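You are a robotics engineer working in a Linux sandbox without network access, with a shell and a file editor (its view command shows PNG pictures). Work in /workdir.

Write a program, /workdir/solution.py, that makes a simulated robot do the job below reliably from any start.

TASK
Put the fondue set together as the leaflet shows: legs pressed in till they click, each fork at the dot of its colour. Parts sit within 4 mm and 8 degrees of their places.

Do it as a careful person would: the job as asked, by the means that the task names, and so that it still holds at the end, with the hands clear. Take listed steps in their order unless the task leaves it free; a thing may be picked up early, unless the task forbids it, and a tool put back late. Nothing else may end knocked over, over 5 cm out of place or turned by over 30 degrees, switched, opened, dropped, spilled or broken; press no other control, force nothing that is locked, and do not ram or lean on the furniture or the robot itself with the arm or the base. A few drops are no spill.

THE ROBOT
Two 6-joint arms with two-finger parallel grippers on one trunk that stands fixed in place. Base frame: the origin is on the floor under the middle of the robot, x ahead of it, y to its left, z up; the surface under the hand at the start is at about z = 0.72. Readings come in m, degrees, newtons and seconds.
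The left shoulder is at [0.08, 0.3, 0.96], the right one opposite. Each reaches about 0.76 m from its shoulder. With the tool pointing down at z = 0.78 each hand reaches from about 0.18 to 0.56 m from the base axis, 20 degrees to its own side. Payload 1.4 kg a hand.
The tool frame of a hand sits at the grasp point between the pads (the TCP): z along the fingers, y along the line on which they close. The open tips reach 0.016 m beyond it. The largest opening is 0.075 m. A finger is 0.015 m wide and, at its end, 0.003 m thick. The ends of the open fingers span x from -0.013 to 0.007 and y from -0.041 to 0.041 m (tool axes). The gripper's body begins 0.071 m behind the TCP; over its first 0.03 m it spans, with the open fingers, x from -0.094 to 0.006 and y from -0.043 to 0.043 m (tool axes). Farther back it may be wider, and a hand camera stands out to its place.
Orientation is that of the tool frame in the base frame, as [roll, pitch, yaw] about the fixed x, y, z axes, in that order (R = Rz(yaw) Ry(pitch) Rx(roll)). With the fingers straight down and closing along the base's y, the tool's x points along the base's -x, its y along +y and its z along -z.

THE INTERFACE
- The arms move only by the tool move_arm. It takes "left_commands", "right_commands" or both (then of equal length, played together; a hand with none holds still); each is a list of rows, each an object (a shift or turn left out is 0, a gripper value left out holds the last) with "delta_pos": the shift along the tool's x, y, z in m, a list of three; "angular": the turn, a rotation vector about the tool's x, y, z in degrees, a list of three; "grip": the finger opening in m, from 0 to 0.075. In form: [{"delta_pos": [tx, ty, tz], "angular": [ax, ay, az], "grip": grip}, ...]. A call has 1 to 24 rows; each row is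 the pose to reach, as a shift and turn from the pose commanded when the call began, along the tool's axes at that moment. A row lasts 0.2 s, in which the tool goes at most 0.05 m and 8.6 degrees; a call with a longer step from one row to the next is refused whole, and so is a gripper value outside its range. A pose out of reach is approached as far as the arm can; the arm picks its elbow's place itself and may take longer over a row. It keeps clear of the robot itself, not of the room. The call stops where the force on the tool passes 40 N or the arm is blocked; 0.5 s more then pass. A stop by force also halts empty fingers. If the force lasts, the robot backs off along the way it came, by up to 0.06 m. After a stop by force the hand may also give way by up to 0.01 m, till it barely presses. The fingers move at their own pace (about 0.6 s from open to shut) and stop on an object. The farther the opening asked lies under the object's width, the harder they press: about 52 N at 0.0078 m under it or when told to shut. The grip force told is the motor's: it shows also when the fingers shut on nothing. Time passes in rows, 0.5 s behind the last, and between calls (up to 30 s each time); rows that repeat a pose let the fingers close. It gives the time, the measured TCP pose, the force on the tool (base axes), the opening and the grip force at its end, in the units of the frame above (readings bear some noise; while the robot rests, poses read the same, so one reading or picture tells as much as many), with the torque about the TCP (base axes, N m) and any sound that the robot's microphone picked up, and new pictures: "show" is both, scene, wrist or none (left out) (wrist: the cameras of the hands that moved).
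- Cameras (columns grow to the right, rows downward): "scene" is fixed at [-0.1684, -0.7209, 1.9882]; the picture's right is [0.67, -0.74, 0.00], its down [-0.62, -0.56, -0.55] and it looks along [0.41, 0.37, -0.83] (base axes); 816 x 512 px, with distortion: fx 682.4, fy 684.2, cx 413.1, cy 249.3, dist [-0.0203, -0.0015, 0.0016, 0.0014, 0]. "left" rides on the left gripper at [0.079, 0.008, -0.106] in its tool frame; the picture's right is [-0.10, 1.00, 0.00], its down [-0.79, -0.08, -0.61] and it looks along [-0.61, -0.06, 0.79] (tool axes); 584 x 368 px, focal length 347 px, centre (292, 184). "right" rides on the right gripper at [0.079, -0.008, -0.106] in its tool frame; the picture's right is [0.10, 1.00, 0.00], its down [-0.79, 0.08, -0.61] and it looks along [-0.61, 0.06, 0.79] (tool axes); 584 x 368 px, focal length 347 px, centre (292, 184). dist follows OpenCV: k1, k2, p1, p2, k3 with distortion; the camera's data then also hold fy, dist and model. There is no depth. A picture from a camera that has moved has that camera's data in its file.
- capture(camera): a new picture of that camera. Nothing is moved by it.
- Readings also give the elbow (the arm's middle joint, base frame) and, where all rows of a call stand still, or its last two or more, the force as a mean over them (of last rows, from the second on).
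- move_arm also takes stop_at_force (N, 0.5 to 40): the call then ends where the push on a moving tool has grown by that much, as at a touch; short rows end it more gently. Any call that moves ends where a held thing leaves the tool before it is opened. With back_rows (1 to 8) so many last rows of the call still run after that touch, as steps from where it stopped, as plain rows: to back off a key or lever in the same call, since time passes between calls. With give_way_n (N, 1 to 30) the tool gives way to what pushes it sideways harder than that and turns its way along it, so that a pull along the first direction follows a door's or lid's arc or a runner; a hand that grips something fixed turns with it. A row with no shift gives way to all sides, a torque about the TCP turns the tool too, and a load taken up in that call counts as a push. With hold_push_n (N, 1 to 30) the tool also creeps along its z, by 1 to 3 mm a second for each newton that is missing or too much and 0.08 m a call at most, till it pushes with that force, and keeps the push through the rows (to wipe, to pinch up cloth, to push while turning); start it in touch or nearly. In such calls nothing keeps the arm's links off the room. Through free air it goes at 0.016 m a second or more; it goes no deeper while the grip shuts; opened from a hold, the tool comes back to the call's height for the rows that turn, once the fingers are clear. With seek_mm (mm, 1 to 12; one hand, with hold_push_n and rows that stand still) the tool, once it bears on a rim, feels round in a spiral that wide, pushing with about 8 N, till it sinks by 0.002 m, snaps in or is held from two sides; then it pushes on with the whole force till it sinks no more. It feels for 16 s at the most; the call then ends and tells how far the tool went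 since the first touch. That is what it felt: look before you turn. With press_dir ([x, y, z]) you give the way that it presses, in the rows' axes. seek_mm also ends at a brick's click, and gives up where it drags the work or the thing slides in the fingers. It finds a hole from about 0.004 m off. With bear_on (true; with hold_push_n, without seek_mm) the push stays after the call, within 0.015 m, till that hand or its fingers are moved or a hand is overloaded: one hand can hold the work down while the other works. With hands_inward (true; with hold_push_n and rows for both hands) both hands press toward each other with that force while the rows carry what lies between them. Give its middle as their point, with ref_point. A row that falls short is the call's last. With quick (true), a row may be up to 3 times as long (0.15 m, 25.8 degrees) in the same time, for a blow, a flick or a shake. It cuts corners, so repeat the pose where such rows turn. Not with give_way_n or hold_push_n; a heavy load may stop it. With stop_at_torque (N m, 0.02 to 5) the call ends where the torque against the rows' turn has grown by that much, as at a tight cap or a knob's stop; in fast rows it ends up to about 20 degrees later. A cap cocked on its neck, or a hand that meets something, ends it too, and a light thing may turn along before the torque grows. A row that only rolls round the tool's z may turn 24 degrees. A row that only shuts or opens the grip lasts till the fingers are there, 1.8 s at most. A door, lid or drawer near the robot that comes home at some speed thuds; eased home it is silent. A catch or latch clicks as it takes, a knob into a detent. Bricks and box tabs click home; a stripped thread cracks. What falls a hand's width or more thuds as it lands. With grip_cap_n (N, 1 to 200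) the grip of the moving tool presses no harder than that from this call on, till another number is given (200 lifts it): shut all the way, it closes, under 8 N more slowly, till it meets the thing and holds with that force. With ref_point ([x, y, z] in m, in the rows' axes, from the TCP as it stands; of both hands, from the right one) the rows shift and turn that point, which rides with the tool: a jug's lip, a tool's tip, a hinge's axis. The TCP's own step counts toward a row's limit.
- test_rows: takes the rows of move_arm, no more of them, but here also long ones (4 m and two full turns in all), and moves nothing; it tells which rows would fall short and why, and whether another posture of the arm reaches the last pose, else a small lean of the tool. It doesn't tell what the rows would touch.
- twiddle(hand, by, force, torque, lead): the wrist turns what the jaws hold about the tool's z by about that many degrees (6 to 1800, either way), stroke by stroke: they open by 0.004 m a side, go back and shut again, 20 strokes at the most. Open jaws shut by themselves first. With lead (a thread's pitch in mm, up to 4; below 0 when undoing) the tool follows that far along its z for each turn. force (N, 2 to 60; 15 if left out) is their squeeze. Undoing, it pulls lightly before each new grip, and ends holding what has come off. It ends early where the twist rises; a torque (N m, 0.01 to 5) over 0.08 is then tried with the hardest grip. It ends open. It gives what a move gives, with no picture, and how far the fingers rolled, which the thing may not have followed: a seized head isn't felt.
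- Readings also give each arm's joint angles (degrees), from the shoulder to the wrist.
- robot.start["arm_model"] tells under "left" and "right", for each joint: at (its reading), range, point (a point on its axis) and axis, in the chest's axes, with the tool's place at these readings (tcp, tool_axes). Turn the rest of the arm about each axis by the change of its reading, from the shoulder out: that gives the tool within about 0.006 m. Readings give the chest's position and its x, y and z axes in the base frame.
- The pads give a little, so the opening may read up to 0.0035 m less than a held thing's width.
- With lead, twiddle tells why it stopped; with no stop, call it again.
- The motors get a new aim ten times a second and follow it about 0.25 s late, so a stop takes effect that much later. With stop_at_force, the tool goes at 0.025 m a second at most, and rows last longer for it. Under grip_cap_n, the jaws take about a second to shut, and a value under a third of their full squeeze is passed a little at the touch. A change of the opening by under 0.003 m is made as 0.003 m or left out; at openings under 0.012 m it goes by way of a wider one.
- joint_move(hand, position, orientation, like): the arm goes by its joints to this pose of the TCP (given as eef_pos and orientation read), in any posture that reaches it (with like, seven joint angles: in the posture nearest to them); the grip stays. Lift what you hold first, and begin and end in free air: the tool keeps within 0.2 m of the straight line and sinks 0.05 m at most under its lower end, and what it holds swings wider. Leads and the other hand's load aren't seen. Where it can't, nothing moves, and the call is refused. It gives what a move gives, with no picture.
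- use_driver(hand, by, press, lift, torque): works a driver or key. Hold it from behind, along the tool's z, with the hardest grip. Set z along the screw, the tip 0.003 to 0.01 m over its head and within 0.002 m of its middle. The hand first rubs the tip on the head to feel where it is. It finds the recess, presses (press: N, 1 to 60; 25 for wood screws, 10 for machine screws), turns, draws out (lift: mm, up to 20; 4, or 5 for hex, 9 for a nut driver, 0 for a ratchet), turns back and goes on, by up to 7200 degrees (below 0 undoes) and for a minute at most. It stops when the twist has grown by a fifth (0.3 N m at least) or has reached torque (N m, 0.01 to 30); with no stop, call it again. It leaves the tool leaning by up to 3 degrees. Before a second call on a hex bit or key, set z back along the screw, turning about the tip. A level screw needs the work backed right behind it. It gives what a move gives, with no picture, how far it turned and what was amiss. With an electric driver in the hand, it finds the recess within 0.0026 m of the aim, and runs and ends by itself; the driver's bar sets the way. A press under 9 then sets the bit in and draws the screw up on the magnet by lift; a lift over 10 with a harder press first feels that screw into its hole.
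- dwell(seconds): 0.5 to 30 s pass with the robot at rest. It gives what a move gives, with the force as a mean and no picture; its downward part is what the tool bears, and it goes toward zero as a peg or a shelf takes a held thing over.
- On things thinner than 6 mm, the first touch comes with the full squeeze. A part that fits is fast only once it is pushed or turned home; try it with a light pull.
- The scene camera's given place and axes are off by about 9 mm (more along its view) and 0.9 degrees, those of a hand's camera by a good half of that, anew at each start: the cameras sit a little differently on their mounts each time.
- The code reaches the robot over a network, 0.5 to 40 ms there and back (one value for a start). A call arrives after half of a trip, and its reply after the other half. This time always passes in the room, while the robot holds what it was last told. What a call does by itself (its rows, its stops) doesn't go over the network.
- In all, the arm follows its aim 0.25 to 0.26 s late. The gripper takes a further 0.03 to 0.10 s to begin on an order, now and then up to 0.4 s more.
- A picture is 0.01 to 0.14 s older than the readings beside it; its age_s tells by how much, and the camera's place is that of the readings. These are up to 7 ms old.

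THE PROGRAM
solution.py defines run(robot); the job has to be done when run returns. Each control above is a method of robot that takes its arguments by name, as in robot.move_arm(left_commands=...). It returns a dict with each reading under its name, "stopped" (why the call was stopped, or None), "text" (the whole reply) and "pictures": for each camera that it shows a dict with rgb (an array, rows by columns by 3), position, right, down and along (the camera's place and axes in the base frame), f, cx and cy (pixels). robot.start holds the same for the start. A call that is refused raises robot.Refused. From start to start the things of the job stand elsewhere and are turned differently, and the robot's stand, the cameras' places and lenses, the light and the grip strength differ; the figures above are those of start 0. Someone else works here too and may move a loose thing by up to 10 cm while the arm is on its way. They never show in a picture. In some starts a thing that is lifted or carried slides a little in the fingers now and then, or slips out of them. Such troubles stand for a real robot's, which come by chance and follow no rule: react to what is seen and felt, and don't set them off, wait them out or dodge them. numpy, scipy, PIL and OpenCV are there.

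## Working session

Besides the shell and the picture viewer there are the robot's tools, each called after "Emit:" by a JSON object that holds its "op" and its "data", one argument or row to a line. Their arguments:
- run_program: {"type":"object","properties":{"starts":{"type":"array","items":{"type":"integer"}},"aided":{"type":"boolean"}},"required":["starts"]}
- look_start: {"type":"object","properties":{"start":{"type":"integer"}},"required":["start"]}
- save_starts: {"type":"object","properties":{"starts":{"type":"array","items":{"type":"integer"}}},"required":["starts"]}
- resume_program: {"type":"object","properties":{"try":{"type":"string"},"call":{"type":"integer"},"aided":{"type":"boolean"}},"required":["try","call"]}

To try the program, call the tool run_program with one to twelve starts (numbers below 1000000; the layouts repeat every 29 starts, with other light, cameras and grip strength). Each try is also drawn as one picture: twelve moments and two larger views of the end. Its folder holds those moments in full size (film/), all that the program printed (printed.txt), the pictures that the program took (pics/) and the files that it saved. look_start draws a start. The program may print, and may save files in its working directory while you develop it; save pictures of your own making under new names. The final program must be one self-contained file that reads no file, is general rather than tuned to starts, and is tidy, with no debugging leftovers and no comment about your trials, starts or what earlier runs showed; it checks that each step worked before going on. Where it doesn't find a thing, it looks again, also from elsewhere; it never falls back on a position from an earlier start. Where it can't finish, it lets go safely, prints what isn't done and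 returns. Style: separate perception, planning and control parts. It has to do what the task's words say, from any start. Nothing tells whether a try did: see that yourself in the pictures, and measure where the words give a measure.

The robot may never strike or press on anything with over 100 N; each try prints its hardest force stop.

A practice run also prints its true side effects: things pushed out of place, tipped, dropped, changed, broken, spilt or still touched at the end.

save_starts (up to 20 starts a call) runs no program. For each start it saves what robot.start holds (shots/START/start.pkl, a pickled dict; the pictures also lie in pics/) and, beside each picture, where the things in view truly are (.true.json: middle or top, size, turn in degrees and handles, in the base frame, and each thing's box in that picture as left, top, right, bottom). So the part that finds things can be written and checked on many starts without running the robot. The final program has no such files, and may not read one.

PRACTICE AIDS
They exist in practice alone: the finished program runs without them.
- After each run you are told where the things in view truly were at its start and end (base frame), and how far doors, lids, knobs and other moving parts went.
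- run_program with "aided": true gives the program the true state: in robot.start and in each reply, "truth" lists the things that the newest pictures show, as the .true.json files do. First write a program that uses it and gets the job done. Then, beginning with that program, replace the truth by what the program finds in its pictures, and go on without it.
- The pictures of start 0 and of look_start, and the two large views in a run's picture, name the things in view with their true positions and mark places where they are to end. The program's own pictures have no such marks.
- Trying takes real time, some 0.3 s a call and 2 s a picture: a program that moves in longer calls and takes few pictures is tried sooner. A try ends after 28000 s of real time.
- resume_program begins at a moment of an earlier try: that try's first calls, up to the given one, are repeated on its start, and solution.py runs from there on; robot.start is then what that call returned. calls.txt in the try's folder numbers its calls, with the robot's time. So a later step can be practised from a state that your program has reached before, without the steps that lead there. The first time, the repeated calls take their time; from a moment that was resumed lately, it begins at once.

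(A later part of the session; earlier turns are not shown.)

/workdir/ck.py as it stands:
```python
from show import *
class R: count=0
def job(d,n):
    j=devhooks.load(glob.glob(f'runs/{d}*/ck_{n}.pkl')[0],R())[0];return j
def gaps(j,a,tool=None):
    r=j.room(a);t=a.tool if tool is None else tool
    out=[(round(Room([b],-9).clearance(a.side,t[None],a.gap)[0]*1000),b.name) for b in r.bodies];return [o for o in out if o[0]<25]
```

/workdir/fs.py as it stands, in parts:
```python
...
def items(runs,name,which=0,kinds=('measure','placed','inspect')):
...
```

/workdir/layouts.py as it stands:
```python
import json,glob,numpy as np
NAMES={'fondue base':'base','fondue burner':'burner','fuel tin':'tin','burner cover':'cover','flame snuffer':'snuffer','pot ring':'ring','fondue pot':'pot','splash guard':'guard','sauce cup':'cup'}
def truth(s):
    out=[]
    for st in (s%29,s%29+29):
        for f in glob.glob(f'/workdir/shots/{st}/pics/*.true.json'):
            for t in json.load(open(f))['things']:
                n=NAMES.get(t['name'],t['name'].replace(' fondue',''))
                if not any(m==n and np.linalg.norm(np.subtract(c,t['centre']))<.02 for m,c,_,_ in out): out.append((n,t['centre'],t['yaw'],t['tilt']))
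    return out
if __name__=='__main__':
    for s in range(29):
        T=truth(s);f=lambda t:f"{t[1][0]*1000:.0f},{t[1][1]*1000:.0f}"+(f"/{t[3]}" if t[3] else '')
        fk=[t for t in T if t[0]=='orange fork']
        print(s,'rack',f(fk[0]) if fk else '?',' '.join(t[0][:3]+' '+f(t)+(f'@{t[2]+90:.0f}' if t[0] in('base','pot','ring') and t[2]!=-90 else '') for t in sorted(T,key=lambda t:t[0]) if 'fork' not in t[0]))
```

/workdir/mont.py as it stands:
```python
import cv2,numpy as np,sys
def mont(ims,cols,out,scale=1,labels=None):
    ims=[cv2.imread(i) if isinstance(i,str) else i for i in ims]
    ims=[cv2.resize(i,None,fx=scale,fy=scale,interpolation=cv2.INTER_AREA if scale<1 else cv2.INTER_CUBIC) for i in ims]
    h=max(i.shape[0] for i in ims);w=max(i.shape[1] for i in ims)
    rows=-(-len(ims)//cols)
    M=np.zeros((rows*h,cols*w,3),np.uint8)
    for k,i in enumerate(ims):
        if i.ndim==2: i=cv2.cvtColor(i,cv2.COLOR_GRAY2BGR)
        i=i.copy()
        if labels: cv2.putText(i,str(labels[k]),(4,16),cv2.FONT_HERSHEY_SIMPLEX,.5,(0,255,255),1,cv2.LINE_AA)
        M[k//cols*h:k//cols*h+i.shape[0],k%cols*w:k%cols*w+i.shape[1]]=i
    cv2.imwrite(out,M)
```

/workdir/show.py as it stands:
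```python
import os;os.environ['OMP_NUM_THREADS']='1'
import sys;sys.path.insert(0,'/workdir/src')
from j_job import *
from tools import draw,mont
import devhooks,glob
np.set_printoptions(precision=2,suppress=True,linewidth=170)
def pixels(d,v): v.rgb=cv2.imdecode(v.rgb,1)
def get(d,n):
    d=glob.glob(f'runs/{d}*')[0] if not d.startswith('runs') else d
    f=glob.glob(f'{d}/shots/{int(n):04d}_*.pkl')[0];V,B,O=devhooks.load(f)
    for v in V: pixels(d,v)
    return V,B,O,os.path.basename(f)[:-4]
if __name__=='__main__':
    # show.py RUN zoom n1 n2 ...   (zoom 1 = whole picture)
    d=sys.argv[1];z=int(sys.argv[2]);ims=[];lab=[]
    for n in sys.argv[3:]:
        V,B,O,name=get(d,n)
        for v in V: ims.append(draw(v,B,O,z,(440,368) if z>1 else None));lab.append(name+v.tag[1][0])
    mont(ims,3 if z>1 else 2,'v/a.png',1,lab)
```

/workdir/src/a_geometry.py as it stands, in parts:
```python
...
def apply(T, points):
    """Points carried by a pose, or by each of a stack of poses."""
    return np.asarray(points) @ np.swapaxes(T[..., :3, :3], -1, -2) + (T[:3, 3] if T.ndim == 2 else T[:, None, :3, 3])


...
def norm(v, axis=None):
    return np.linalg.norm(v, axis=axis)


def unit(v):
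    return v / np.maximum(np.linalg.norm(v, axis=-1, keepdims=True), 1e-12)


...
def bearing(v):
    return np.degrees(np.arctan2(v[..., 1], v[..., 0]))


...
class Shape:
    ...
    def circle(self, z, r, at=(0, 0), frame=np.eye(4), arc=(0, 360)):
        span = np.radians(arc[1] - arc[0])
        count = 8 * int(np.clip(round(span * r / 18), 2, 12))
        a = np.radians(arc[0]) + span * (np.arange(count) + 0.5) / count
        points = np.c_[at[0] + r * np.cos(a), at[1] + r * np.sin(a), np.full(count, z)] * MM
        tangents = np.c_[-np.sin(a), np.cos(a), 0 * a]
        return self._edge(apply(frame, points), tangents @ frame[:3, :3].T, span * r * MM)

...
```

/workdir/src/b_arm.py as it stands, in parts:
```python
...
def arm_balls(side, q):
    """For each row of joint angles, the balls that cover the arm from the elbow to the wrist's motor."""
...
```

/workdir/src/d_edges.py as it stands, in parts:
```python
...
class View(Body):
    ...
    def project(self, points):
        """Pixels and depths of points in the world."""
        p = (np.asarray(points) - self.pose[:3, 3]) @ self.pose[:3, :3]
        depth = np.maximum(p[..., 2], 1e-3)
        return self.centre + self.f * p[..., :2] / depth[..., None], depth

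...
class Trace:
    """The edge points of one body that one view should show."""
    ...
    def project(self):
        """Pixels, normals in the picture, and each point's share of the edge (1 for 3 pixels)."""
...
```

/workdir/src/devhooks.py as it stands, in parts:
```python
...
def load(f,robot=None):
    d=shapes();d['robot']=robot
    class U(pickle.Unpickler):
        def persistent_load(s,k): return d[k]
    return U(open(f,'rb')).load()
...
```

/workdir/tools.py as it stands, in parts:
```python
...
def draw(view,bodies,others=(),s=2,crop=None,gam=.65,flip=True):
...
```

View /workdir/v/a.png

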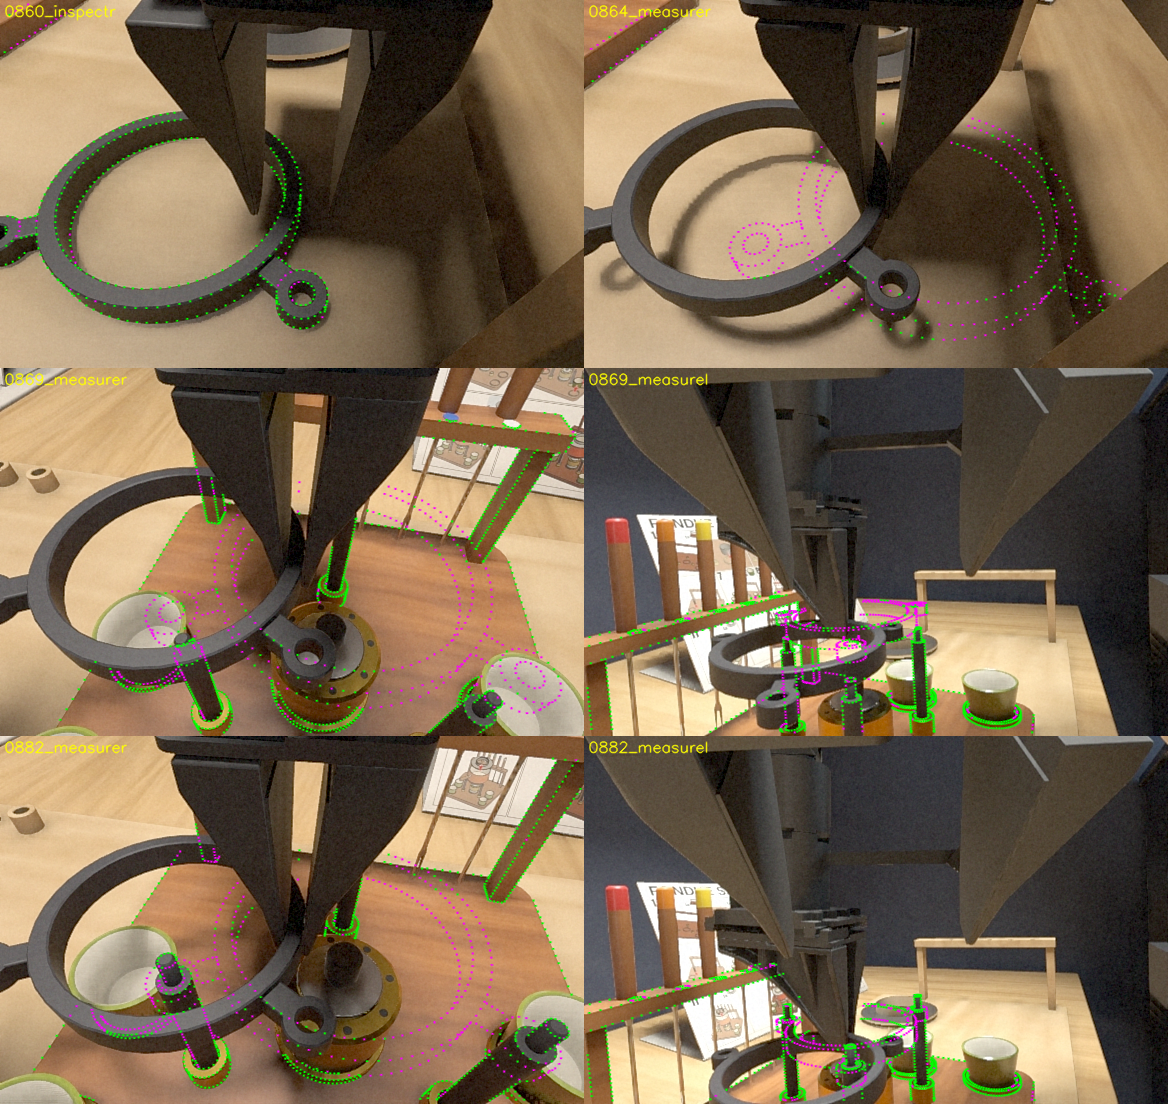

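```bash
cd /workdir; awk '/==== ring/{exit} 1' runs/022_start54/log.txt | grep -E "====|Trouble|dragged|BASE|set down|PLACED|FOUND" | cut -c1-150; echo; awk '/==== fork/{f=1} /==== ring/{exit} f' runs/022_start38/log.txt | grep -E "====|Trouble|dragged|BASE|set down|PLACED|FOUND|hover|pecked|in hole|down" | cut -c1-120 | sed 's/ yaw.*//' | tail -75
```

```text
[48] ==== haul [-40.0,-0.0,0.0] right
[60] dragged [0.4,-0.7,1.2] [6.8,1.0,-0.2] 20.50
[64] ==== burner right 1.76 from [696.7,-37.8,720.3] lean 49.42 grip [-6.5,0.0,24.2] open 71.80
[69] ==== burner right 1.61 from [694.3,-34.9,721.2] lean 49.39 grip [-6.5,0.0,24.2] open 71.80
[81] Trouble the burner cannot be put in as it sits in the fingers
[82] set down burner [489.9,220.2,729.0] 0.00
[94] ==== burner left 0.19 from [493.8,222.1,731.6] lean 19.93 grip [-4.4,0.0,26.5] open 71.80
[100] ==== burner left 0.19 from [495.2,220.7,728.9] lean 20.26 grip [-4.4,0.0,26.5] open 71.80
[115] BASE shifted [-0.7,-5.7,0.7]
[132] PLACED burner 0.72 [-0.8,-0.4,0.3] tilt 0.12 yaw -20.00
[133] ==== tin right 1.89 from [300.0,-318.5,729.4] lean 10.63 grip [-2.9,0.0,42.8] open 62.70
[168] PLACED tin 0.73 [1.2,1.0,0.3] tilt 1.07 yaw 20.00
[169] ==== cover right 0.28 from [472.1,-309.7,729.3] lean 10.56 grip [-3.6,0.0,22.3] open 75.00
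[206] PLACED cover 0.65 [0.3,-1.3,0.5] tilt 0.20 yaw 20.00
[207] ==== snuffer right 0.00 from [382.1,-310.4,729.3] lean 11.08 grip [-3.4,0.0,27.3] open 34.60
[241] PLACED snuffer 0.57 [1.0,-0.2,0.9] tilt 3.05 yaw 30.04
[242] ==== leg left 0.14 from [580.5,213.0,729.0] lean 30.00 grip [-4.9,0.0,61.3] open 31.40
[279] PLACED leg 0.67 [0.1,-0.2,0.5] tilt 0.55 yaw -40.00
[280] ==== leg left 0.04 from [579.9,313.0,729.0] lean 20.00 grip [-4.4,0.0,61.5] open 31.40
[330] PLACED leg 0.62 [0.6,0.0,-0.2] tilt 0.64 yaw -60.00
[331] ==== leg left 0.13 from [580.2,263.0,729.0] lean 20.00 grip [-4.4,0.0,61.5] open 31.40
[371] PLACED leg 0.70 [0.0,-0.4,0.2] tilt 0.42 yaw -60.00
[372] ==== cup right 0.03 from [262.6,132.2,729.8] lean 11.70 grip [-5.1,0.0,35.3] open 73.00
[407] PLACED cup 0.59 [0.4,-0.8,-0.2] tilt 0.59 yaw -30.00
[408] ==== cup left 0.04 from [361.8,128.4,729.4] lean 10.42 grip [-5.1,0.0,35.3] open 73.00
[439] PLACED cup 0.63 [-0.4,-0.5,-0.7] tilt 0.52 yaw -80.00
[440] ==== cup left 0.43 from [716.5,267.8,720.9] lean 47.40 grip [-2.4,0.0,33.9] open 73.00
[470] PLACED cup 0.70 [0.2,-1.1,-0.4] tilt 0.29 yaw -70.00
[471] ==== cup left 0.01 from [475.7,116.5,729.6] lean 10.94 grip [-5.1,0.0,35.3] open 73.00
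[504] PLACED cup 0.59 [-1.3,-0.1,0.7] tilt 0.61 yaw -30.00
[510] ==== fork right 0.66 from [416.3,-541.2,850.5] lean 40.00 grip [-5.3,0.0,63.5] open 33.60
[513] ==== fork right 0.94 from [417.7,-548.8,847.3] lean 39.96 grip [-5.3,0.0,63.5] open 24.60
[565] PLACED fork 0.67 [-0.0,0.7,0.9] tilt 0.23 yaw 110.00
[566] ==== fork right 0.12 from [308.1,-542.6,850.5] lean 40.00 grip [-5.3,0.0,48.5] open 33.60
[571] ==== fork right 0.13 from [314.9,-543.8,848.1] lean 40.56 grip [-5.3,0.0,48.5] open 33.60
[625] PLACED fork 0.68 [-0.5,0.4,0.4] tilt 0.84 yaw 70.00
[626] ==== fork right 0.72 from [488.5,-540.3,850.5] lean 40.00 grip [-5.3,0.0,63.5] open 33.60
[631] ==== fork right 0.90 from [488.5,-543.7,848.3] lean 39.76 grip [-5.3,0.0,48.5] open 24.60
[696] PLACED fork 0.69 [0.9,-0.9,0.1] tilt 0.41 yaw 130.00
[697] ==== fork right 0.16 from [344.2,-542.2,850.5] lean 40.00 grip [-5.3,0.0,48.5] open 33.60
[702] ==== fork right 0.17 from [349.7,-542.8,848.5] lean 39.88 grip [-5.3,0.0,48.5] open 33.60
[758] PLACED fork 0.66 [0.5,0.2,0.2] tilt 0.84 yaw 70.00
[759] ==== fork right 0.18 from [452.4,-540.7,850.5] lean 40.00 grip [-5.3,0.0,48.5] open 33.60
[764] ==== fork right 0.19 from [456.8,-541.2,849.0] lean 39.78 grip [-5.3,0.0,48.5] open 33.60
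[819] PLACED fork 0.61 [-0.4,0.2,0.1] tilt 0.88 yaw 60.00
[820] ==== fork right 0.17 from [380.2,-541.7,850.5] lean 40.00 grip [-5.3,0.0,48.5] open 33.60
[826] ==== fork right 0.17 from [383.5,-541.1,849.6] lean 40.12 grip [-5.3,0.0,48.5] open 33.60
[878] PLACED fork 0.67 [0.2,-0.2,-0.5] tilt 0.68 yaw 40.00

[564] hover [6.2,3.2,126.7] tilt 2.99
[573] hover [0.0,0.5,117.3] tilt 0.14
[575] pecked [-0.1,0.0,81.3] tilt 0.05 [3.2,1.7,1.2]
[581] in hole True [-1.7,-0.2,0.0] tilt 0.28
[587] down [1.5,0.7,0.2] tilt 0.49
[593] PLACED fork 0.69 [-0.6,1.0,0.3] tilt 0.58
[594] ==== fork right 0.37 from [436.8,-552.3,850.5] lean 30.00 grip [-4.9,0.0,64.3] open 33.60
[599] ==== fork right 0.31 from [444.2,-549.0,845.7] lean 30.41 grip [-4.9,0.0,64.3] open 33.60
[622] hover [6.6,4.1,130.6] tilt 4.96
[632] hover [-2.2,4.6,115.7] tilt 1.75
[642] hover [-0.6,-0.7,114.6] tilt 0.30
[647] pecked [-0.9,-0.6,93.1] tilt 0.40 [4.0,1.5,1.1]
[653] in hole True [0.6,-0.7,0.0] tilt 0.34
[659] down [-0.2,0.9,0.2] tilt 0.48
[665] PLACED fork 0.69 [-1.3,-0.1,0.5] tilt 0.43
[666] ==== fork right 0.12 from [292.4,-552.3,850.5] lean 40.00 grip [-5.3,0.0,48.5] open 33.60
[691] hover [5.0,1.3,127.1] tilt 1.35
[699] hover [-0.6,1.5,117.4] tilt 0.09
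[704] pecked [-0.0,0.3,84.4] tilt 0.09 [3.0,1.7,0.9]
[709] in hole True [-1.4,-0.4,0.0] tilt 0.48
[715] down [2.4,-0.9,0.4] tilt 0.89
[721] PLACED fork 0.63 [-0.7,0.6,-0.0] tilt 0.80
[722] ==== fork right 0.12 from [400.7,-552.3,850.5] lean 40.00 grip [-5.3,0.0,48.5] open 33.60
[747] hover [3.3,-1.6,127.1] tilt 1.38
[756] hover [1.3,0.7,118.2] tilt 0.11
[759] pecked [4.3,0.5,115.0] tilt 0.90 [1.1,1.2,7.2]
[764] hover [-3.0,0.1,115.3] tilt 1.76
[769] pecked [6.4,1.2,114.5] tilt 1.32 [0.6,0.7,7.1]
[774] hover [-2.7,-0.9,115.3] tilt 1.79
[779] pecked [5.6,0.2,115.1] tilt 1.00 [0.1,0.2,5.7]
[784] hover [-4.2,-2.9,115.6] tilt 2.14
[793] hover [-1.7,0.8,115.7] tilt 0.33
[797] pecked [6.8,1.6,114.6] tilt 1.27 [-0.5,0.0,3.1]
[802] hover [-4.9,-0.8,115.6] tilt 1.99
[810] hover [-0.4,1.3,117.8] tilt 0.37
[815] pecked [5.9,0.8,115.6] tilt 1.22 [-1.2,-0.9,4.2]
[820] hover [-4.9,-1.7,116.8] tilt 1.73
[829] hover [0.2,-1.2,115.7] tilt 0.11
[834] pecked [7.3,2.1,114.3] tilt 1.29 [-1.2,0.1,5.8]
[839] hover [-2.4,0.3,115.4] tilt 1.86
[844] pecked [5.0,0.4,114.7] tilt 0.87 [0.1,0.3,5.1]
[849] hover [-4.6,-2.3,115.7] tilt 1.77
[858] hover [-1.2,0.7,117.3] tilt 0.50
[863] pecked [4.7,0.8,115.3] tilt 0.95 [0.8,0.4,3.9]
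[868] hover [0.6,-1.9,117.1] tilt 0.70
[872] pecked [3.9,-0.1,113.8] tilt 0.67 [-1.4,0.2,3.9]
[877] hover [-3.1,-0.2,117.7] tilt 1.14
[886] hover [0.5,-0.1,115.1] tilt 0.15
[890] pecked [5.9,2.1,114.4] tilt 1.07 [-0.9,0.9,4.8]
[892] Trouble the fork does not go into its place
[893] set down fork [414.5,119.7,760.9] 90.00
[904] Trouble the fork is not where it was
[913] FOUND fork 0.61 [418.6,157.7,739.3] 92.37
[913] ==== fork right 6.02 from [418.6,157.7,739.3] lean 12.95 grip [-11.1,0.0,25.5] open 24.60
[919] Trouble there is no way to take the fork
[920] ==== fork left 3.86 from [420.3,153.3,737.9] lean 13.97 grip [11.9,0.0,20.8] open 33.60
[926] ==== fork left 3.61 from [418.1,157.1,736.6] lean 16.63 grip [11.9,0.0,60.8] open 33.60
[939] set down fork [460.0,194.2,735.9] 90.00
[949] ==== fork left 3.21 from [460.7,191.8,736.7] lean 11.80 grip [-11.7,0.0,37.8] open 33.60
[953] ==== fork left 2.17 from [459.3,189.1,737.2] lean 10.53 grip [-11.7,0.0,37.8] open 33.60
[973] hover [1.1,1.1,126.3] tilt 0.48
[979] hover [-0.5,-0.5,116.3] tilt 0.27
[984] pecked [2.0,1.5,82.1] tilt 0.15 [-0.3,-0.5,1.0]
[990] in hole True [0.6,0.4,-0.0] tilt 0.37
[996] down [0.1,0.3,0.3] tilt 0.48
[1002] PLACED fork 0.76 [0.0,-0.1,0.2] tilt 0.13
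[1003] ==== fork right 0.11 from [328.5,-552.3,850.5] lean 40.00 grip [-5.3,0.0,48.5] open 33.60
[1032] hover [21.0,4.7,130.8] tilt 10.44
[1042] hover [1.3,-1.5,117.9] tilt 0.51
[1047] pecked [0.8,0.9,114.3] tilt 0.32 [-3.4,-0.1,-1.0]
[1053] hover [-2.6,0.5,117.3] tilt 1.10
[1057] pecked [0.9,-0.3,101.3] tilt 0.15 [2.5,-0.1,-0.2]
[1062] in hole True [1.5,1.2,-0.0] tilt 0.32
[1068] down [-0.6,0.3,0.4] tilt 0.65
[1074] PLACED fork 0.71 [-0.0,0.7,0.1] tilt 0.26
```

```bash
cd /workdir; sed -n '/^\[722\] ====/,/^\[815\]/p' runs/022_start38/log.txt | cut -c1-130; python3 show.py 022_start38 3 756 764; grep -E "^(75[7-9]|76[7-9]) " runs/022_start38/raw.txt | cut -c1-420
```

```text
[722] ==== fork right 0.12 from [400.7,-552.3,850.5] lean 40.00 grip [-5.3,0.0,48.5] open 33.60
[727] inspect fork 0.66 moved [-0.1,1.5,-0.2] tilt 0.91 bias [0.0,0.0,0.0]
[731] inspect fork 0.68 moved [-1.9,1.8,1.6] tilt 1.18 bias [0.0,0.0,0.0]
[732] at grip [0.2,-0.3,-0.2] [0.7,0.9,1.8]
[733] gap 12.80 13.60 59.10 [-1.0,1.8,0.2]
[739] measure 1 0.57 slid [-0.8,-3.0,0.2] [0.1,-0.2,-0.1] bias [0.0,0.0,0.0] gap 13.20
[747] measure 3 0.53 slid [-1.3,0.2,3.6] [0.0,-1.4,-0.1] bias [-0.2,-1.6,2.1] gap 12.80
[747] hover [3.3,-1.6,127.1] tilt 1.38 yaw 0.58
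[752] settled [1.2,0.2,118.3] tilt 0.15 [-2.1,-0.5,-0.4]
[756] measure 3 0.59 slid [-0.4,0.1,1.4] [-0.1,-0.1,0.0] bias [-1.2,-1.3,2.8] gap 12.80
[756] hover [1.3,0.7,118.2] tilt 0.11 yaw -0.11
[758] settled [0.3,0.1,117.0] tilt 0.11 [1.6,0.7,1.4]
[759] pecked [4.3,0.5,115.0] tilt 0.90 [1.1,1.2,7.2]
[764] measure 3 0.51 slid [1.3,0.0,-1.6] [-0.1,1.8,0.0] bias [-0.2,-0.5,2.1] gap 12.80
[764] hover [-3.0,0.1,115.3] tilt 1.76 yaw -0.22
[768] settled [-0.5,-0.2,116.2] tilt 0.22 [2.4,1.6,0.3]
[769] pecked [6.4,1.2,114.5] tilt 1.32 [0.6,0.7,7.1]
[774] measure 3 0.56 slid [1.4,0.0,-0.4] [0.0,2.6,-0.0] bias [-0.9,-0.8,2.9] gap 12.80
[774] hover [-2.7,-0.9,115.3] tilt 1.79 yaw 0.05
[778] settled [-1.2,-0.7,116.0] tilt 0.25 [1.7,1.2,1.8]
[779] pecked [5.6,0.2,115.1] tilt 1.00 [0.1,0.2,5.7]
[784] measure 3 0.49 slid [1.6,-0.0,-1.5] [-0.0,2.5,0.0] bias [-0.6,-2.5,2.8] gap 12.80
[784] hover [-4.2,-2.9,115.6] tilt 2.14 yaw -0.32
[789] settled [-1.3,0.4,116.3] tilt 0.27 [1.0,-0.5,0.0]
[793] measure 3 0.55 slid [-0.1,0.0,0.1] [-0.0,-0.1,0.0] bias [-0.9,-2.3,2.1] gap 12.80
[793] hover [-1.7,0.8,115.7] tilt 0.33 yaw 0.06
[796] settled [0.1,0.4,117.1] tilt 0.10 [0.2,0.6,-0.1]
[797] pecked [6.8,1.6,114.6] tilt 1.27 [-0.5,0.0,3.1]
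[802] measure 3 0.50 slid [1.5,-0.0,-1.5] [0.1,2.3,-0.1] bias [-1.2,-2.1,2.5] gap 12.80
[802] hover [-4.9,-0.8,115.6] tilt 1.99 yaw -0.10
[806] settled [0.1,0.0,117.9] tilt 0.14 [1.0,0.5,0.8]
[810] measure 3 0.55 slid [0.1,0.0,-0.3] [-0.1,0.1,0.1] bias [-1.0,-1.0,2.5] gap 12.80
[810] hover [-0.4,1.3,117.8] tilt 0.37 yaw -0.02
[814] settled [0.0,0.3,117.2] tilt 0.14 [-2.6,-0.8,-1.2]
[815] pecked [5.9,0.8,115.6] tilt 1.22 [-1.2,-0.9,4.2]
757 move_arm {} [('r', 3)] None | t: 1115.3 ; left_eef_pos: [0.443, -0.0837, 0.9416] ; left_force: [-1.8, 1.8, -0.4] ; left_finger_gap: 0.0672 ; left_grip_force: 0.1 ; right_eef_pos: [0.5085, -0.1734, 1.0344] ; right_force: [-0.7, -0.5, -0.2] ; right_finger_gap: 0.0128 ; right_grip_force: 58.9
758 move_arm {} [('r', 3)] None | t: 1116.4 ; left_eef_pos: [0.443, -0.0837, 0.9417] ; left_force: [-2.1, 2.5, 0.0] ; left_finger_gap: 0.0672 ; left_grip_force: 0.2 ; right_eef_pos: [0.5078, -0.1739, 1.0342] ; right_force: [1.6, 0.7, 1.4] ; right_finger_gap: 0.0128 ; right_grip_force: 59.6
759 move_arm {'hold_push_n': 2.5, 'press_dir': [0.6212087052615721, -0.0065612168279225655, 0.7836176969294264]} [('r', 12)] None | t: 1119.3 ; left_eef_pos: [0.4431, -0.0837, 0.9418] ; left_force: [-1.5, 0.8, -0.6] ; left_mean force: [-1.54, 0.9, -0.13] ; left_finger_gap: 0.0672 ; left_grip_force: 0.0 ; right_eef_pos: [0.5096, -0.174, 1.0321] ; right_force: [1.1, 1.2, 7.2] ; right_mean force: [-0.43, -0.07, 3.42] ; 
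767 move_arm {} [('r', 3)] None | t: 1128.0 ; left_eef_pos: [0.4219, -0.09, 0.9166] ; left_force: [0.6, -0.1, 0.9] ; left_finger_gap: 0.0672 ; left_grip_force: 0.1 ; right_eef_pos: [0.5075, -0.1742, 1.0356] ; right_force: [-0.3, -0.4, -0.5] ; right_finger_gap: 0.0128 ; right_grip_force: 59.3
768 move_arm {} [('r', 3)] None | t: 1129.1 ; left_eef_pos: [0.4221, -0.0898, 0.9165] ; left_force: [0.0, 0.5, 1.6] ; left_finger_gap: 0.0672 ; left_grip_force: 0.0 ; right_eef_pos: [0.5071, -0.1755, 1.0334] ; right_force: [2.4, 1.6, 0.3] ; right_finger_gap: 0.0128 ; right_grip_force: 59.1
769 move_arm {'hold_push_n': 2.5, 'press_dir': [0.6425602107183851, -0.009622251882711935, 0.7661747763208144]} [('r', 12)] None | t: 1132.0 ; left_eef_pos: [0.422, -0.0897, 0.9163] ; left_force: [-0.6, 0.5, 0.7] ; left_mean force: [-0.07, 0.31, 0.88] ; left_finger_gap: 0.0672 ; left_grip_force: 0.0 ; right_eef_pos: [0.5101, -0.1747, 1.0315] ; right_force: [0.6, 0.7, 7.1] ; right_mean force: [0.31, -0.04, 3.73] ; rig
```

View /workdir/v/a.png

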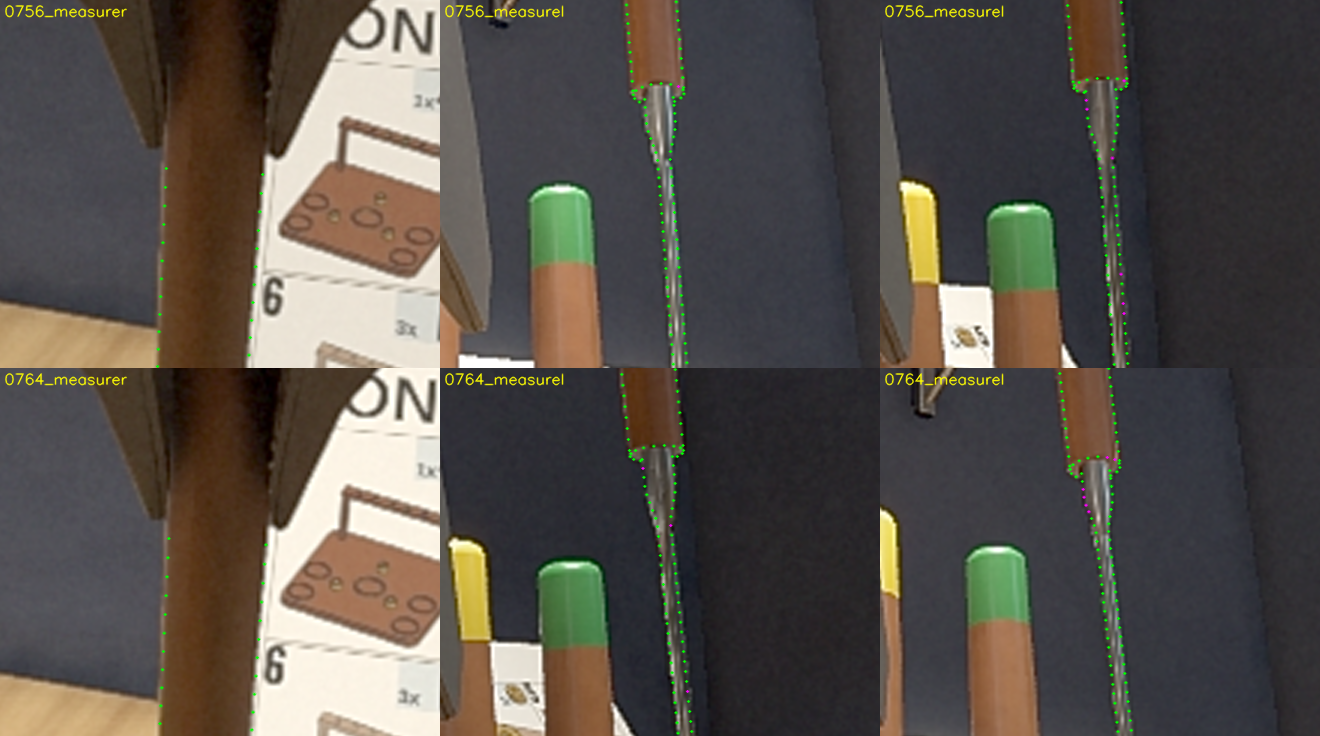

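```bash
cd /workdir; cat > tip.py <<'EOF'
from show import *
d=sys.argv[1];ims=[];lab=[]
for n in sys.argv[2:]:
    V,B,O,name=get(d,n);p=apply(B[0].pose,UP*FORK_TIP*MM)
    for v in V[1:]:
        full=draw(v,B,O,1);c=v.project(p)[0];k=5;x0,y0=int(c[0])-30,int(c[1])-35
        im=cv2.warpAffine(v.rgb,np.array([[k,0,-k*x0+2],[0,k,-k*y0+2]],float),(300,300),flags=cv2.INTER_CUBIC)
        for b in B:
            t=Trace(v,b,O)
            for q in t.project()[0]: cv2.circle(im,(int(k*(q[0]-x0)+2),int(k*(q[1]-y0)+2)),1,(0,255,0),-1)
        cv2.circle(im,(int(k*(c[0]-x0)+2),int(k*(c[1]-y0)+2)),2,(255,0,255),-1)
        ims.append(im);lab.append(name[:4]+' az%.0f el%.0f d%.0f'%(bearing(p-v.place),np.degrees(np.arcsin(unit(v.place-p)[2])),norm(v.place-p)*1000))
mont(ims,4,'v/a.png',1,lab)
EOF
python3 tip.py 022_start38 756 793 810 699; sed -n 1,30p tools.py | cut -c1-200
```

```text
import sys;sys.path.insert(0,'/workdir/src');sys.path.insert(0,'/workdir')
from d_edges import *
import pickle,glob,json,d_edges
d_edges.Body=Body
from mont import mont
np.set_printoptions(precision=2,suppress=True,linewidth=170)
def campose(p):
    R=np.c_[p['right'],p['down'],p['along']];u,_,v=np.linalg.svd(R);return pose(u@v,p['position'])
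def draw(view,bodies,others=(),s=2,crop=None,gam=.65,flip=True):
    im=(255*(view.rgb[...,::-1]/255.)**gam).astype(np.uint8)
    im=cv2.resize(im,None,fx=s,fy=s,interpolation=cv2.INTER_CUBIC)
    allp=[]
    for b in bodies:
        t=Trace(view,b,list(others)+list(bodies))
        if not len(t): continue
        px=t.project()[0];_,bel,_,_=t.match(1.0);allp.append(px)
        for p,w in zip(px,bel):
            cv2.circle(im,tuple(((p+.5)*s*16-8).astype(int)),int(16*(.5 if s<3 else .9)),(0,255,0) if w>.3 else (255,0,255),-1,cv2.LINE_AA,4)
    if crop and allp:
        c=((allp[0].min(0)+allp[0].max(0))/2*s).astype(int);w,h=crop
        x=int(np.clip(c[0]-w//2,0,im.shape[1]-w));y=int(np.clip(c[1]-h//2,0,im.shape[0]-h));im=im[y:y+h,x:x+w]
    return np.ascontiguousarray(im[::-1,::-1]) if flip else im
def shapefit(build,params,free,items,reach=1.0,priors=None,iters=4,sig=3.0,others=lambda it:()):
    """items: list of (view, body, movable(Body), (prior pose, weights), builder kwargs). Schur-solves shape params + one pose per item."""
    p0=dict(params)
    for it in range(iters):
        n=len(free);H=np.eye(n)/sig**2;b=np.array([(p0[k]-params[k])/sig**2 for k in free]);keep=[];cache={}
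        for view,body,mov,pr,kw in items:
            key=repr(kw)
            if key not in cache: cache[key]=[build(params,**kw)]+[build(dict(params,**{k:params[k]+1e-4}),**kw) for k in free]
```

View /workdir/v/a.png

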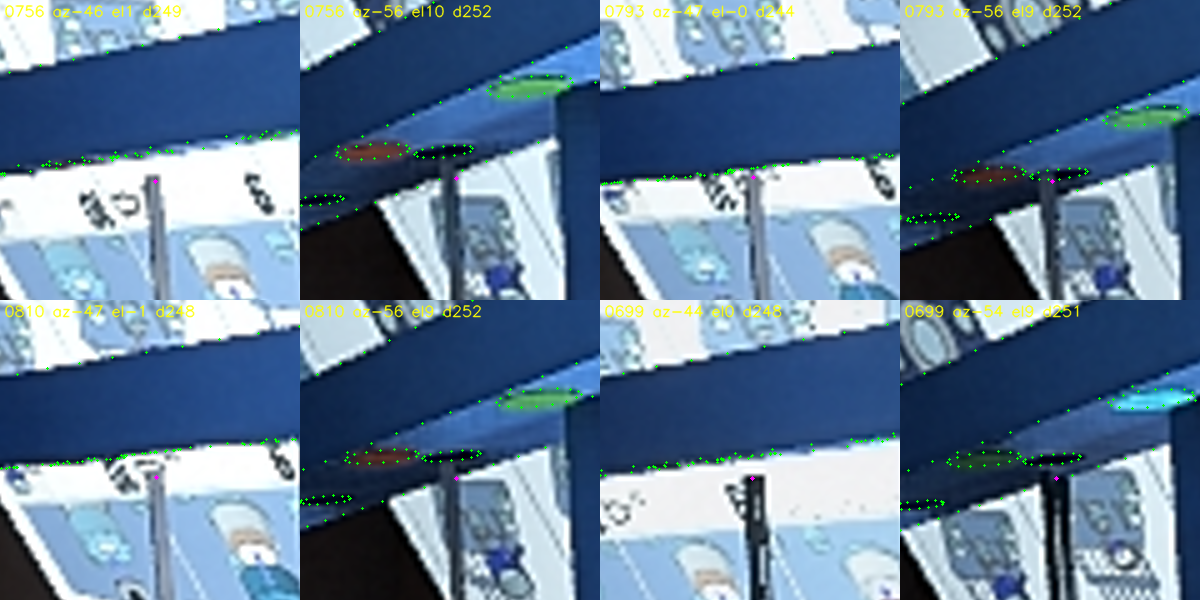

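```bash
cd /workdir; grep -nE "^19(1[7-9]|2[0-4]) " runs/022_start46/raw.txt | cut -c1-520; python3 - <<'EOF'
from ck import *
j=job('022_start46',1921);a=j.arms['right'];print(a.tool,a.joints,a.link.reply['right_elbow'],gaps(j,a))
b=arm_balls('right',a.joints);print(b*1000)
print([(p.name,(p.place*1000).round()) for p in j.scene.parts if not p.seat],j.scene.leaflet.pose if j.scene.leaflet else None)
EOF
for s in 46 54 38; do awk '/==== /{if(n)printf "%s:%d ",n,c; n=$3;c=0} /pecked|hooked/{c++} END{print ""}' runs/022_start$s/log.txt; done; ls runs/022_start46/film | tail -4
```

```text
1241:1918 move_arm {} [('r', 1)] None | t: 4684.0 ; left_eef_pos: [0.3228, 0.4485, 1.0283] ; left_force: [0.1, -0.1, 0.0] ; left_mean force: [0.42, 0.19, 0.11] ; left_finger_gap: 0.0672 ; left_grip_force: 0.0 ; right_eef_pos: [0.3508, -0.3629, 0.8407] ; right_force: [-0.1, -0.5, 0.0] ; right_mean force: [-0.37, 0.08, 0.45] ; right_finger_gap: 0.0264 ; right_grip_force: 0.1
1242:1919 move_arm {} [('r', 19)] None | t: 4688.7 ; left_eef_pos: [0.3228, 0.4484, 1.0283] ; left_force: [0.8, 0.8, -0.4] ; left_finger_gap: 0.0672 ; left_grip_force: 0.0 ; right_eef_pos: [0.2245, -0.4218, 0.8556] ; right_force: [0.7, -0.2, -1.1] ; right_finger_gap: 0.0264 ; right_grip_force: 0.0
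1243:1920 move_arm {} [('r', 18)] stopped in row 11 (right hand): the arm was blocked (forearm on something outside); the commanded pose is now the measured one | t: 4691.4 ; left_eef_pos: [0.3227, 0.4485, 1.0282] ; left_force: [-0.7, -0.1, 0.8] ; left_finger_gap: 0.0672 ; left_grip_force: 0.1 ; right_eef_pos: [0.232, -0.513, 0.8593] ; right_force: [3.8, 2.8, 0.7] ; right_finger_gap: 0.0264 ; right_grip_force: 0.1 ; the right forearm leant on something, up to 41 N ; hardest press of base, trunk or arm so far: 39 N 
1244:1921 dwell {'seconds': 0.5} [] None | t: 4692.5 ; left_eef_pos: [0.3226, 0.4486, 1.0282] ; left_force: [0.5, 0.3, -0.3] ; left_mean force: [0.05, 0.0, 0.01] ; left_finger_gap: 0.0672 ; left_grip_force: 0.0 ; right_eef_pos: [0.2334, -0.5122, 0.8594] ; right_force: [2.0, 1.8, 0.1] ; right_mean force: [2.25, 0.97, 0.53] ; right_finger_gap: 0.0264 ; right_grip_force: 0.0 ; the right forearm leant on something, up to 18 N ; hardest press of base, trunk or arm so far: 39 N ; stops so far: 1
1245:1922 move_arm {} [('r', 1)] None | t: 4693.3 ; left_eef_pos: [0.3226, 0.4486, 1.0282] ; left_force: [-0.4, -0.2, -0.4] ; left_mean force: [0.03, -0.22, -0.24] ; left_finger_gap: 0.0672 ; left_grip_force: 0.0 ; right_eef_pos: [0.2334, -0.5122, 0.8594] ; right_force: [1.2, 0.6, 0.2] ; right_mean force: [1.28, 1.06, 0.43] ; right_finger_gap: 0.0264 ; right_grip_force: 0.1 ; the right forearm leant on something, up to 6 N ; hardest press of base, trunk or arm so far: 39 N ; stops so far: 1
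1246:1923 move_arm {} [('r', 7)] stopped in row 4 (right hand): the arm was blocked (forearm on something outside); the commanded pose is now the measured one | t: 4694.6 ; left_eef_pos: [0.3226, 0.4486, 1.0282] ; left_force: [0.5, 0.0, 0.5] ; left_finger_gap: 0.0672 ; left_grip_force: 0.0 ; right_eef_pos: [0.2337, -0.5104, 0.8619] ; right_force: [3.5, 1.6, 0.1] ; right_finger_gap: 0.0264 ; right_grip_force: 0.0 ; the right forearm leant on something, up to 43 N ; hardest press of base, trunk or arm so far: 41 N ; 
1247:1924 dwell {'seconds': 0.5} [] None | t: 4695.7 ; left_eef_pos: [0.3225, 0.4488, 1.0282] ; left_force: [-0.3, -1.0, 0.2] ; left_mean force: [0.23, -0.28, -0.1] ; left_finger_gap: 0.0672 ; left_grip_force: 0.0 ; right_eef_pos: [0.2338, -0.5104, 0.8618] ; right_force: [3.0, 3.0, 1.6] ; right_mean force: [3.14, 3.1, 0.05] ; right_finger_gap: 0.0264 ; right_grip_force: 0.0 ; the right forearm leant on something, up to 13 N ; hardest press of base, trunk or arm so far: 41 N ; stops so far: 2
[[ 0.36  0.73  0.58  0.23]
 [ 0.84 -0.53  0.14 -0.5 ]
 [ 0.41  0.43 -0.8   0.85]
 [ 0.    0.    0.    1.  ]] [-78.55  14.4  132.08  32.92  51.61  45.66] [0.077, -0.3839, 1.2159] []
[[  76.99 -383.93 1215.71   38.  ]
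 [  83.12 -414.21 1187.19   38.  ]
 [  89.25 -444.49 1158.68   38.  ]
 [  95.38 -474.76 1130.16   38.  ]
 [ 101.51 -505.04 1101.65   38.  ]
 [ 107.64 -535.31 1073.13   38.  ]
 [ 113.77 -565.59 1044.62   38.  ]
 [ 113.85 -565.97 1007.67   38.  ]
 [ 123.85 -615.36  971.25   38.  ]
 [ 128.81 -639.86  971.51   38.  ]]
[('pot', array([370., 272., 729.])), ('guard', array([ 518., -433.,  731.])), ('ring', array([ 227., -690.,  796.]))] [[ 1.    0.09  0.    0.7 ]
 [-0.09  1.    0.   -0.4 ]
 [ 0.    0.    1.    0.72]
 [ 0.    0.    0.    1.  ]]
burner:1 tin:1 cover:1 snuffer:0 snuffer:1 leg:1 leg:1 leg:1 cup:1 cup:1 cup:1 cup:2 fork:0 fork:1 fork:1 fork:0 fork:1 fork:1 fork:2 fork:3 ring:5 ring:0 ring:0 ring:0 ring:0 ring:0 ring:0 ring:0 
haul:0 burner:0 burner:0 burner:0 burner:1 tin:1 cover:1 snuffer:1 leg:1 leg:3 leg:1 cup:1 cup:1 cup:1 cup:1 fork:0 fork:1 fork:0 fork:1 fork:0 fork:1 fork:0 fork:1 fork:0 fork:1 fork:0 fork:1 ring:5 haul:0 ring:0 ring:0 
burner:1 tin:1 cover:1 snuffer:1 leg:0 leg:1 leg:1 leg:4 cup:1 cup:1 cup:0 cup:2 cup:1 fork:0 fork:1 fork:0 fork:1 fork:0 fork:1 fork:1 fork:10 fork:0 fork:0 fork:0 fork:0 fork:1 fork:2 ring:5 ring:1 pot:1 
08_2811s.png
09_3510s.png
10_4112s.png
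11_4718s.png
```

View /workdir/runs/022_start46/film.png

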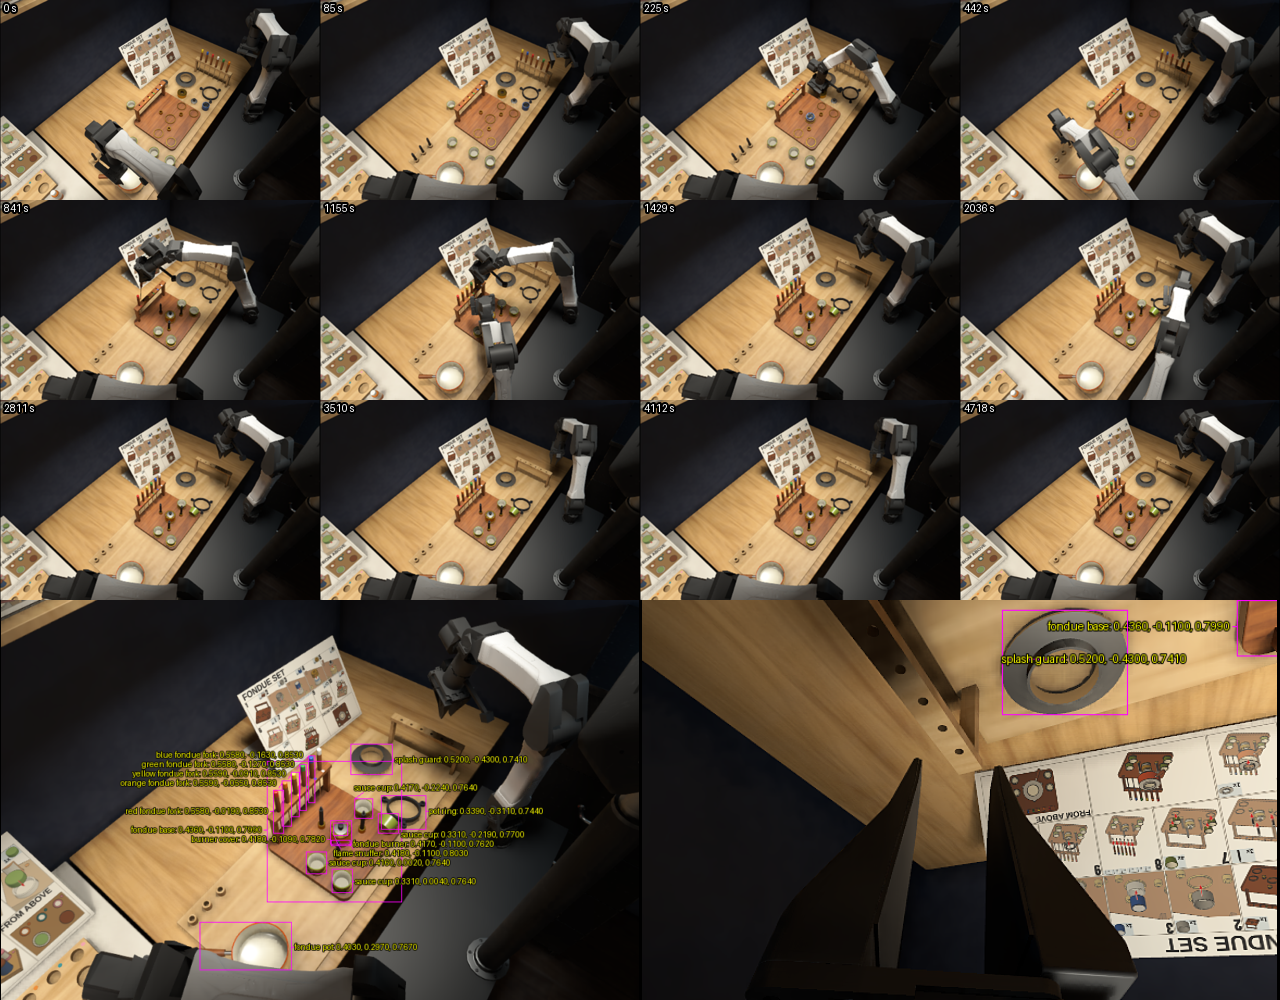

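```bash
cd /workdir; python3 - <<'EOF'
import cv2,numpy as np
a=cv2.imread('runs/022_start46/film/11_4718s.png');b=cv2.imread('runs/022_start38/film/11_2913s.png');print(a.shape)
g=lambda x:(255*(x/255.)**.42).astype(np.uint8)
cv2.imwrite('v/a.png',np.hstack([cv2.resize(g(a),(700,440)),cv2.resize(g(b),(700,440))]))
EOF
ls runs/022_start46/pics | head -5; cat runs/022_start46/pics/000_scene.json 2>/dev/null | head -30
```

```text
(400, 640, 3)
000_left.json
000_left.png
000_right.json
000_right.png
000_scene.json
{"position": [0.0658, 0.4093, 1.7749], "right": [-0.7811, -0.6244, 0.0], "down": [-0.4974, 0.6221, -0.6046], "along": [0.3775, -0.4723, -0.7965], "f": 534.9, "cx": 413.1, "cy": 249.3, "fy": 536.3, "dist": [-0.0203, -0.0015, 0.0016, 0.0014, 0], "model": "radial", "age_s": 0.044}
```

View /workdir/v/a.png

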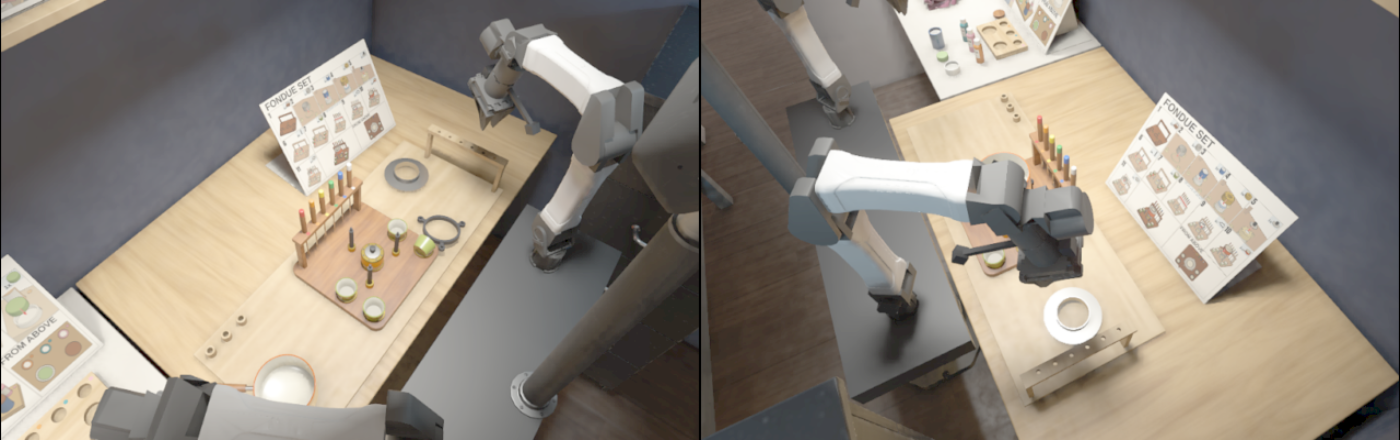

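```bash
cd /workdir; python3 - <<'EOF'
import cv2,numpy as np,json,glob
from layouts import truth
for s in range(40):
    j=json.load(open(glob.glob(f'shots/{s}/pics/*scene.json')[0]));o=[t for t in truth(s) if t[0]=='orange fork'][0][1]
    p=np.array([.1,-.7,1.0])-j['position'];z=p@j['along'];u=j['cx']+j['f']*(p@j['right'])/z;v=j['cy']+j['f']*(p@j['down'])/z
    if 30<u<790 and 30<v<480: print(s,np.round(j['position'],2),round(u),round(v),'rack',round(o[0]+.09,3),round(o[1]-.003,3))
EOF
```

```text
1 [0.03 0.78 1.89] 640 114 rack 0.345 -0.59
2 [-0.47  1.08  1.94] 665 139 rack 0.394 -0.538
7 [-0.31  0.56  1.25] 759 147 rack 0.345 -0.54
8 [-0.44  0.82  2.14] 681 179 rack 0.379 -0.544
11 [-0.53  0.88  2.06] 607 154 rack 0.345 -0.59
14 [-0.28  0.91  2.27] 666 159 rack 0.395 -0.54
15 [-0.22  0.83  1.83] 702 80 rack 0.345 -0.49
16 [-0.48  0.94  2.06] 663 176 rack 0.395 -0.59
21 [0.23 0.53 1.69] 573 87 rack 0.393 -0.523
24 [0.06 1.2  1.17] 637 157 rack 0.445 -0.49
26 [0.11 1.14 2.16] 577 108 rack 0.394 -0.538
28 [0.21 0.92 1.83] 586 84 rack 0.445 -0.49
34 [-0.62 -0.73  2.19] 583 408 rack 0.395 -0.54
35 [-0.14  0.7   1.94] 684 44 rack 0.35 -0.467
36 [-0.49  1.05  1.96] 622 138 rack 0.345 -0.54
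```

```bash
cd /workdir; python3 - <<'EOF'
import cv2,numpy as np,json,glob
from mont import mont
ims=[];lab=[]
for s,(u,v) in {1:(640,114),16:(663,176),21:(573,87),24:(637,157),26:(577,108),34:(583,408)}.items():
    a=cv2.imread(glob.glob(f'shots/{s}/pics/*scene.png')[0]);a=(255*(a/255.)**.42).astype(np.uint8)
    x0=int(np.clip(u-130,0,816-260));y0=int(np.clip(v-90,0,512-220));c=cv2.resize(a[y0:y0+220,x0:x0+260],None,fx=2,fy=2,interpolation=cv2.INTER_CUBIC)
    ims.append(c);lab.append(f'{s} {x0},{y0}')
mont(ims,3,'v/a.png',1,lab)
EOF
```

```text
(no output)
```

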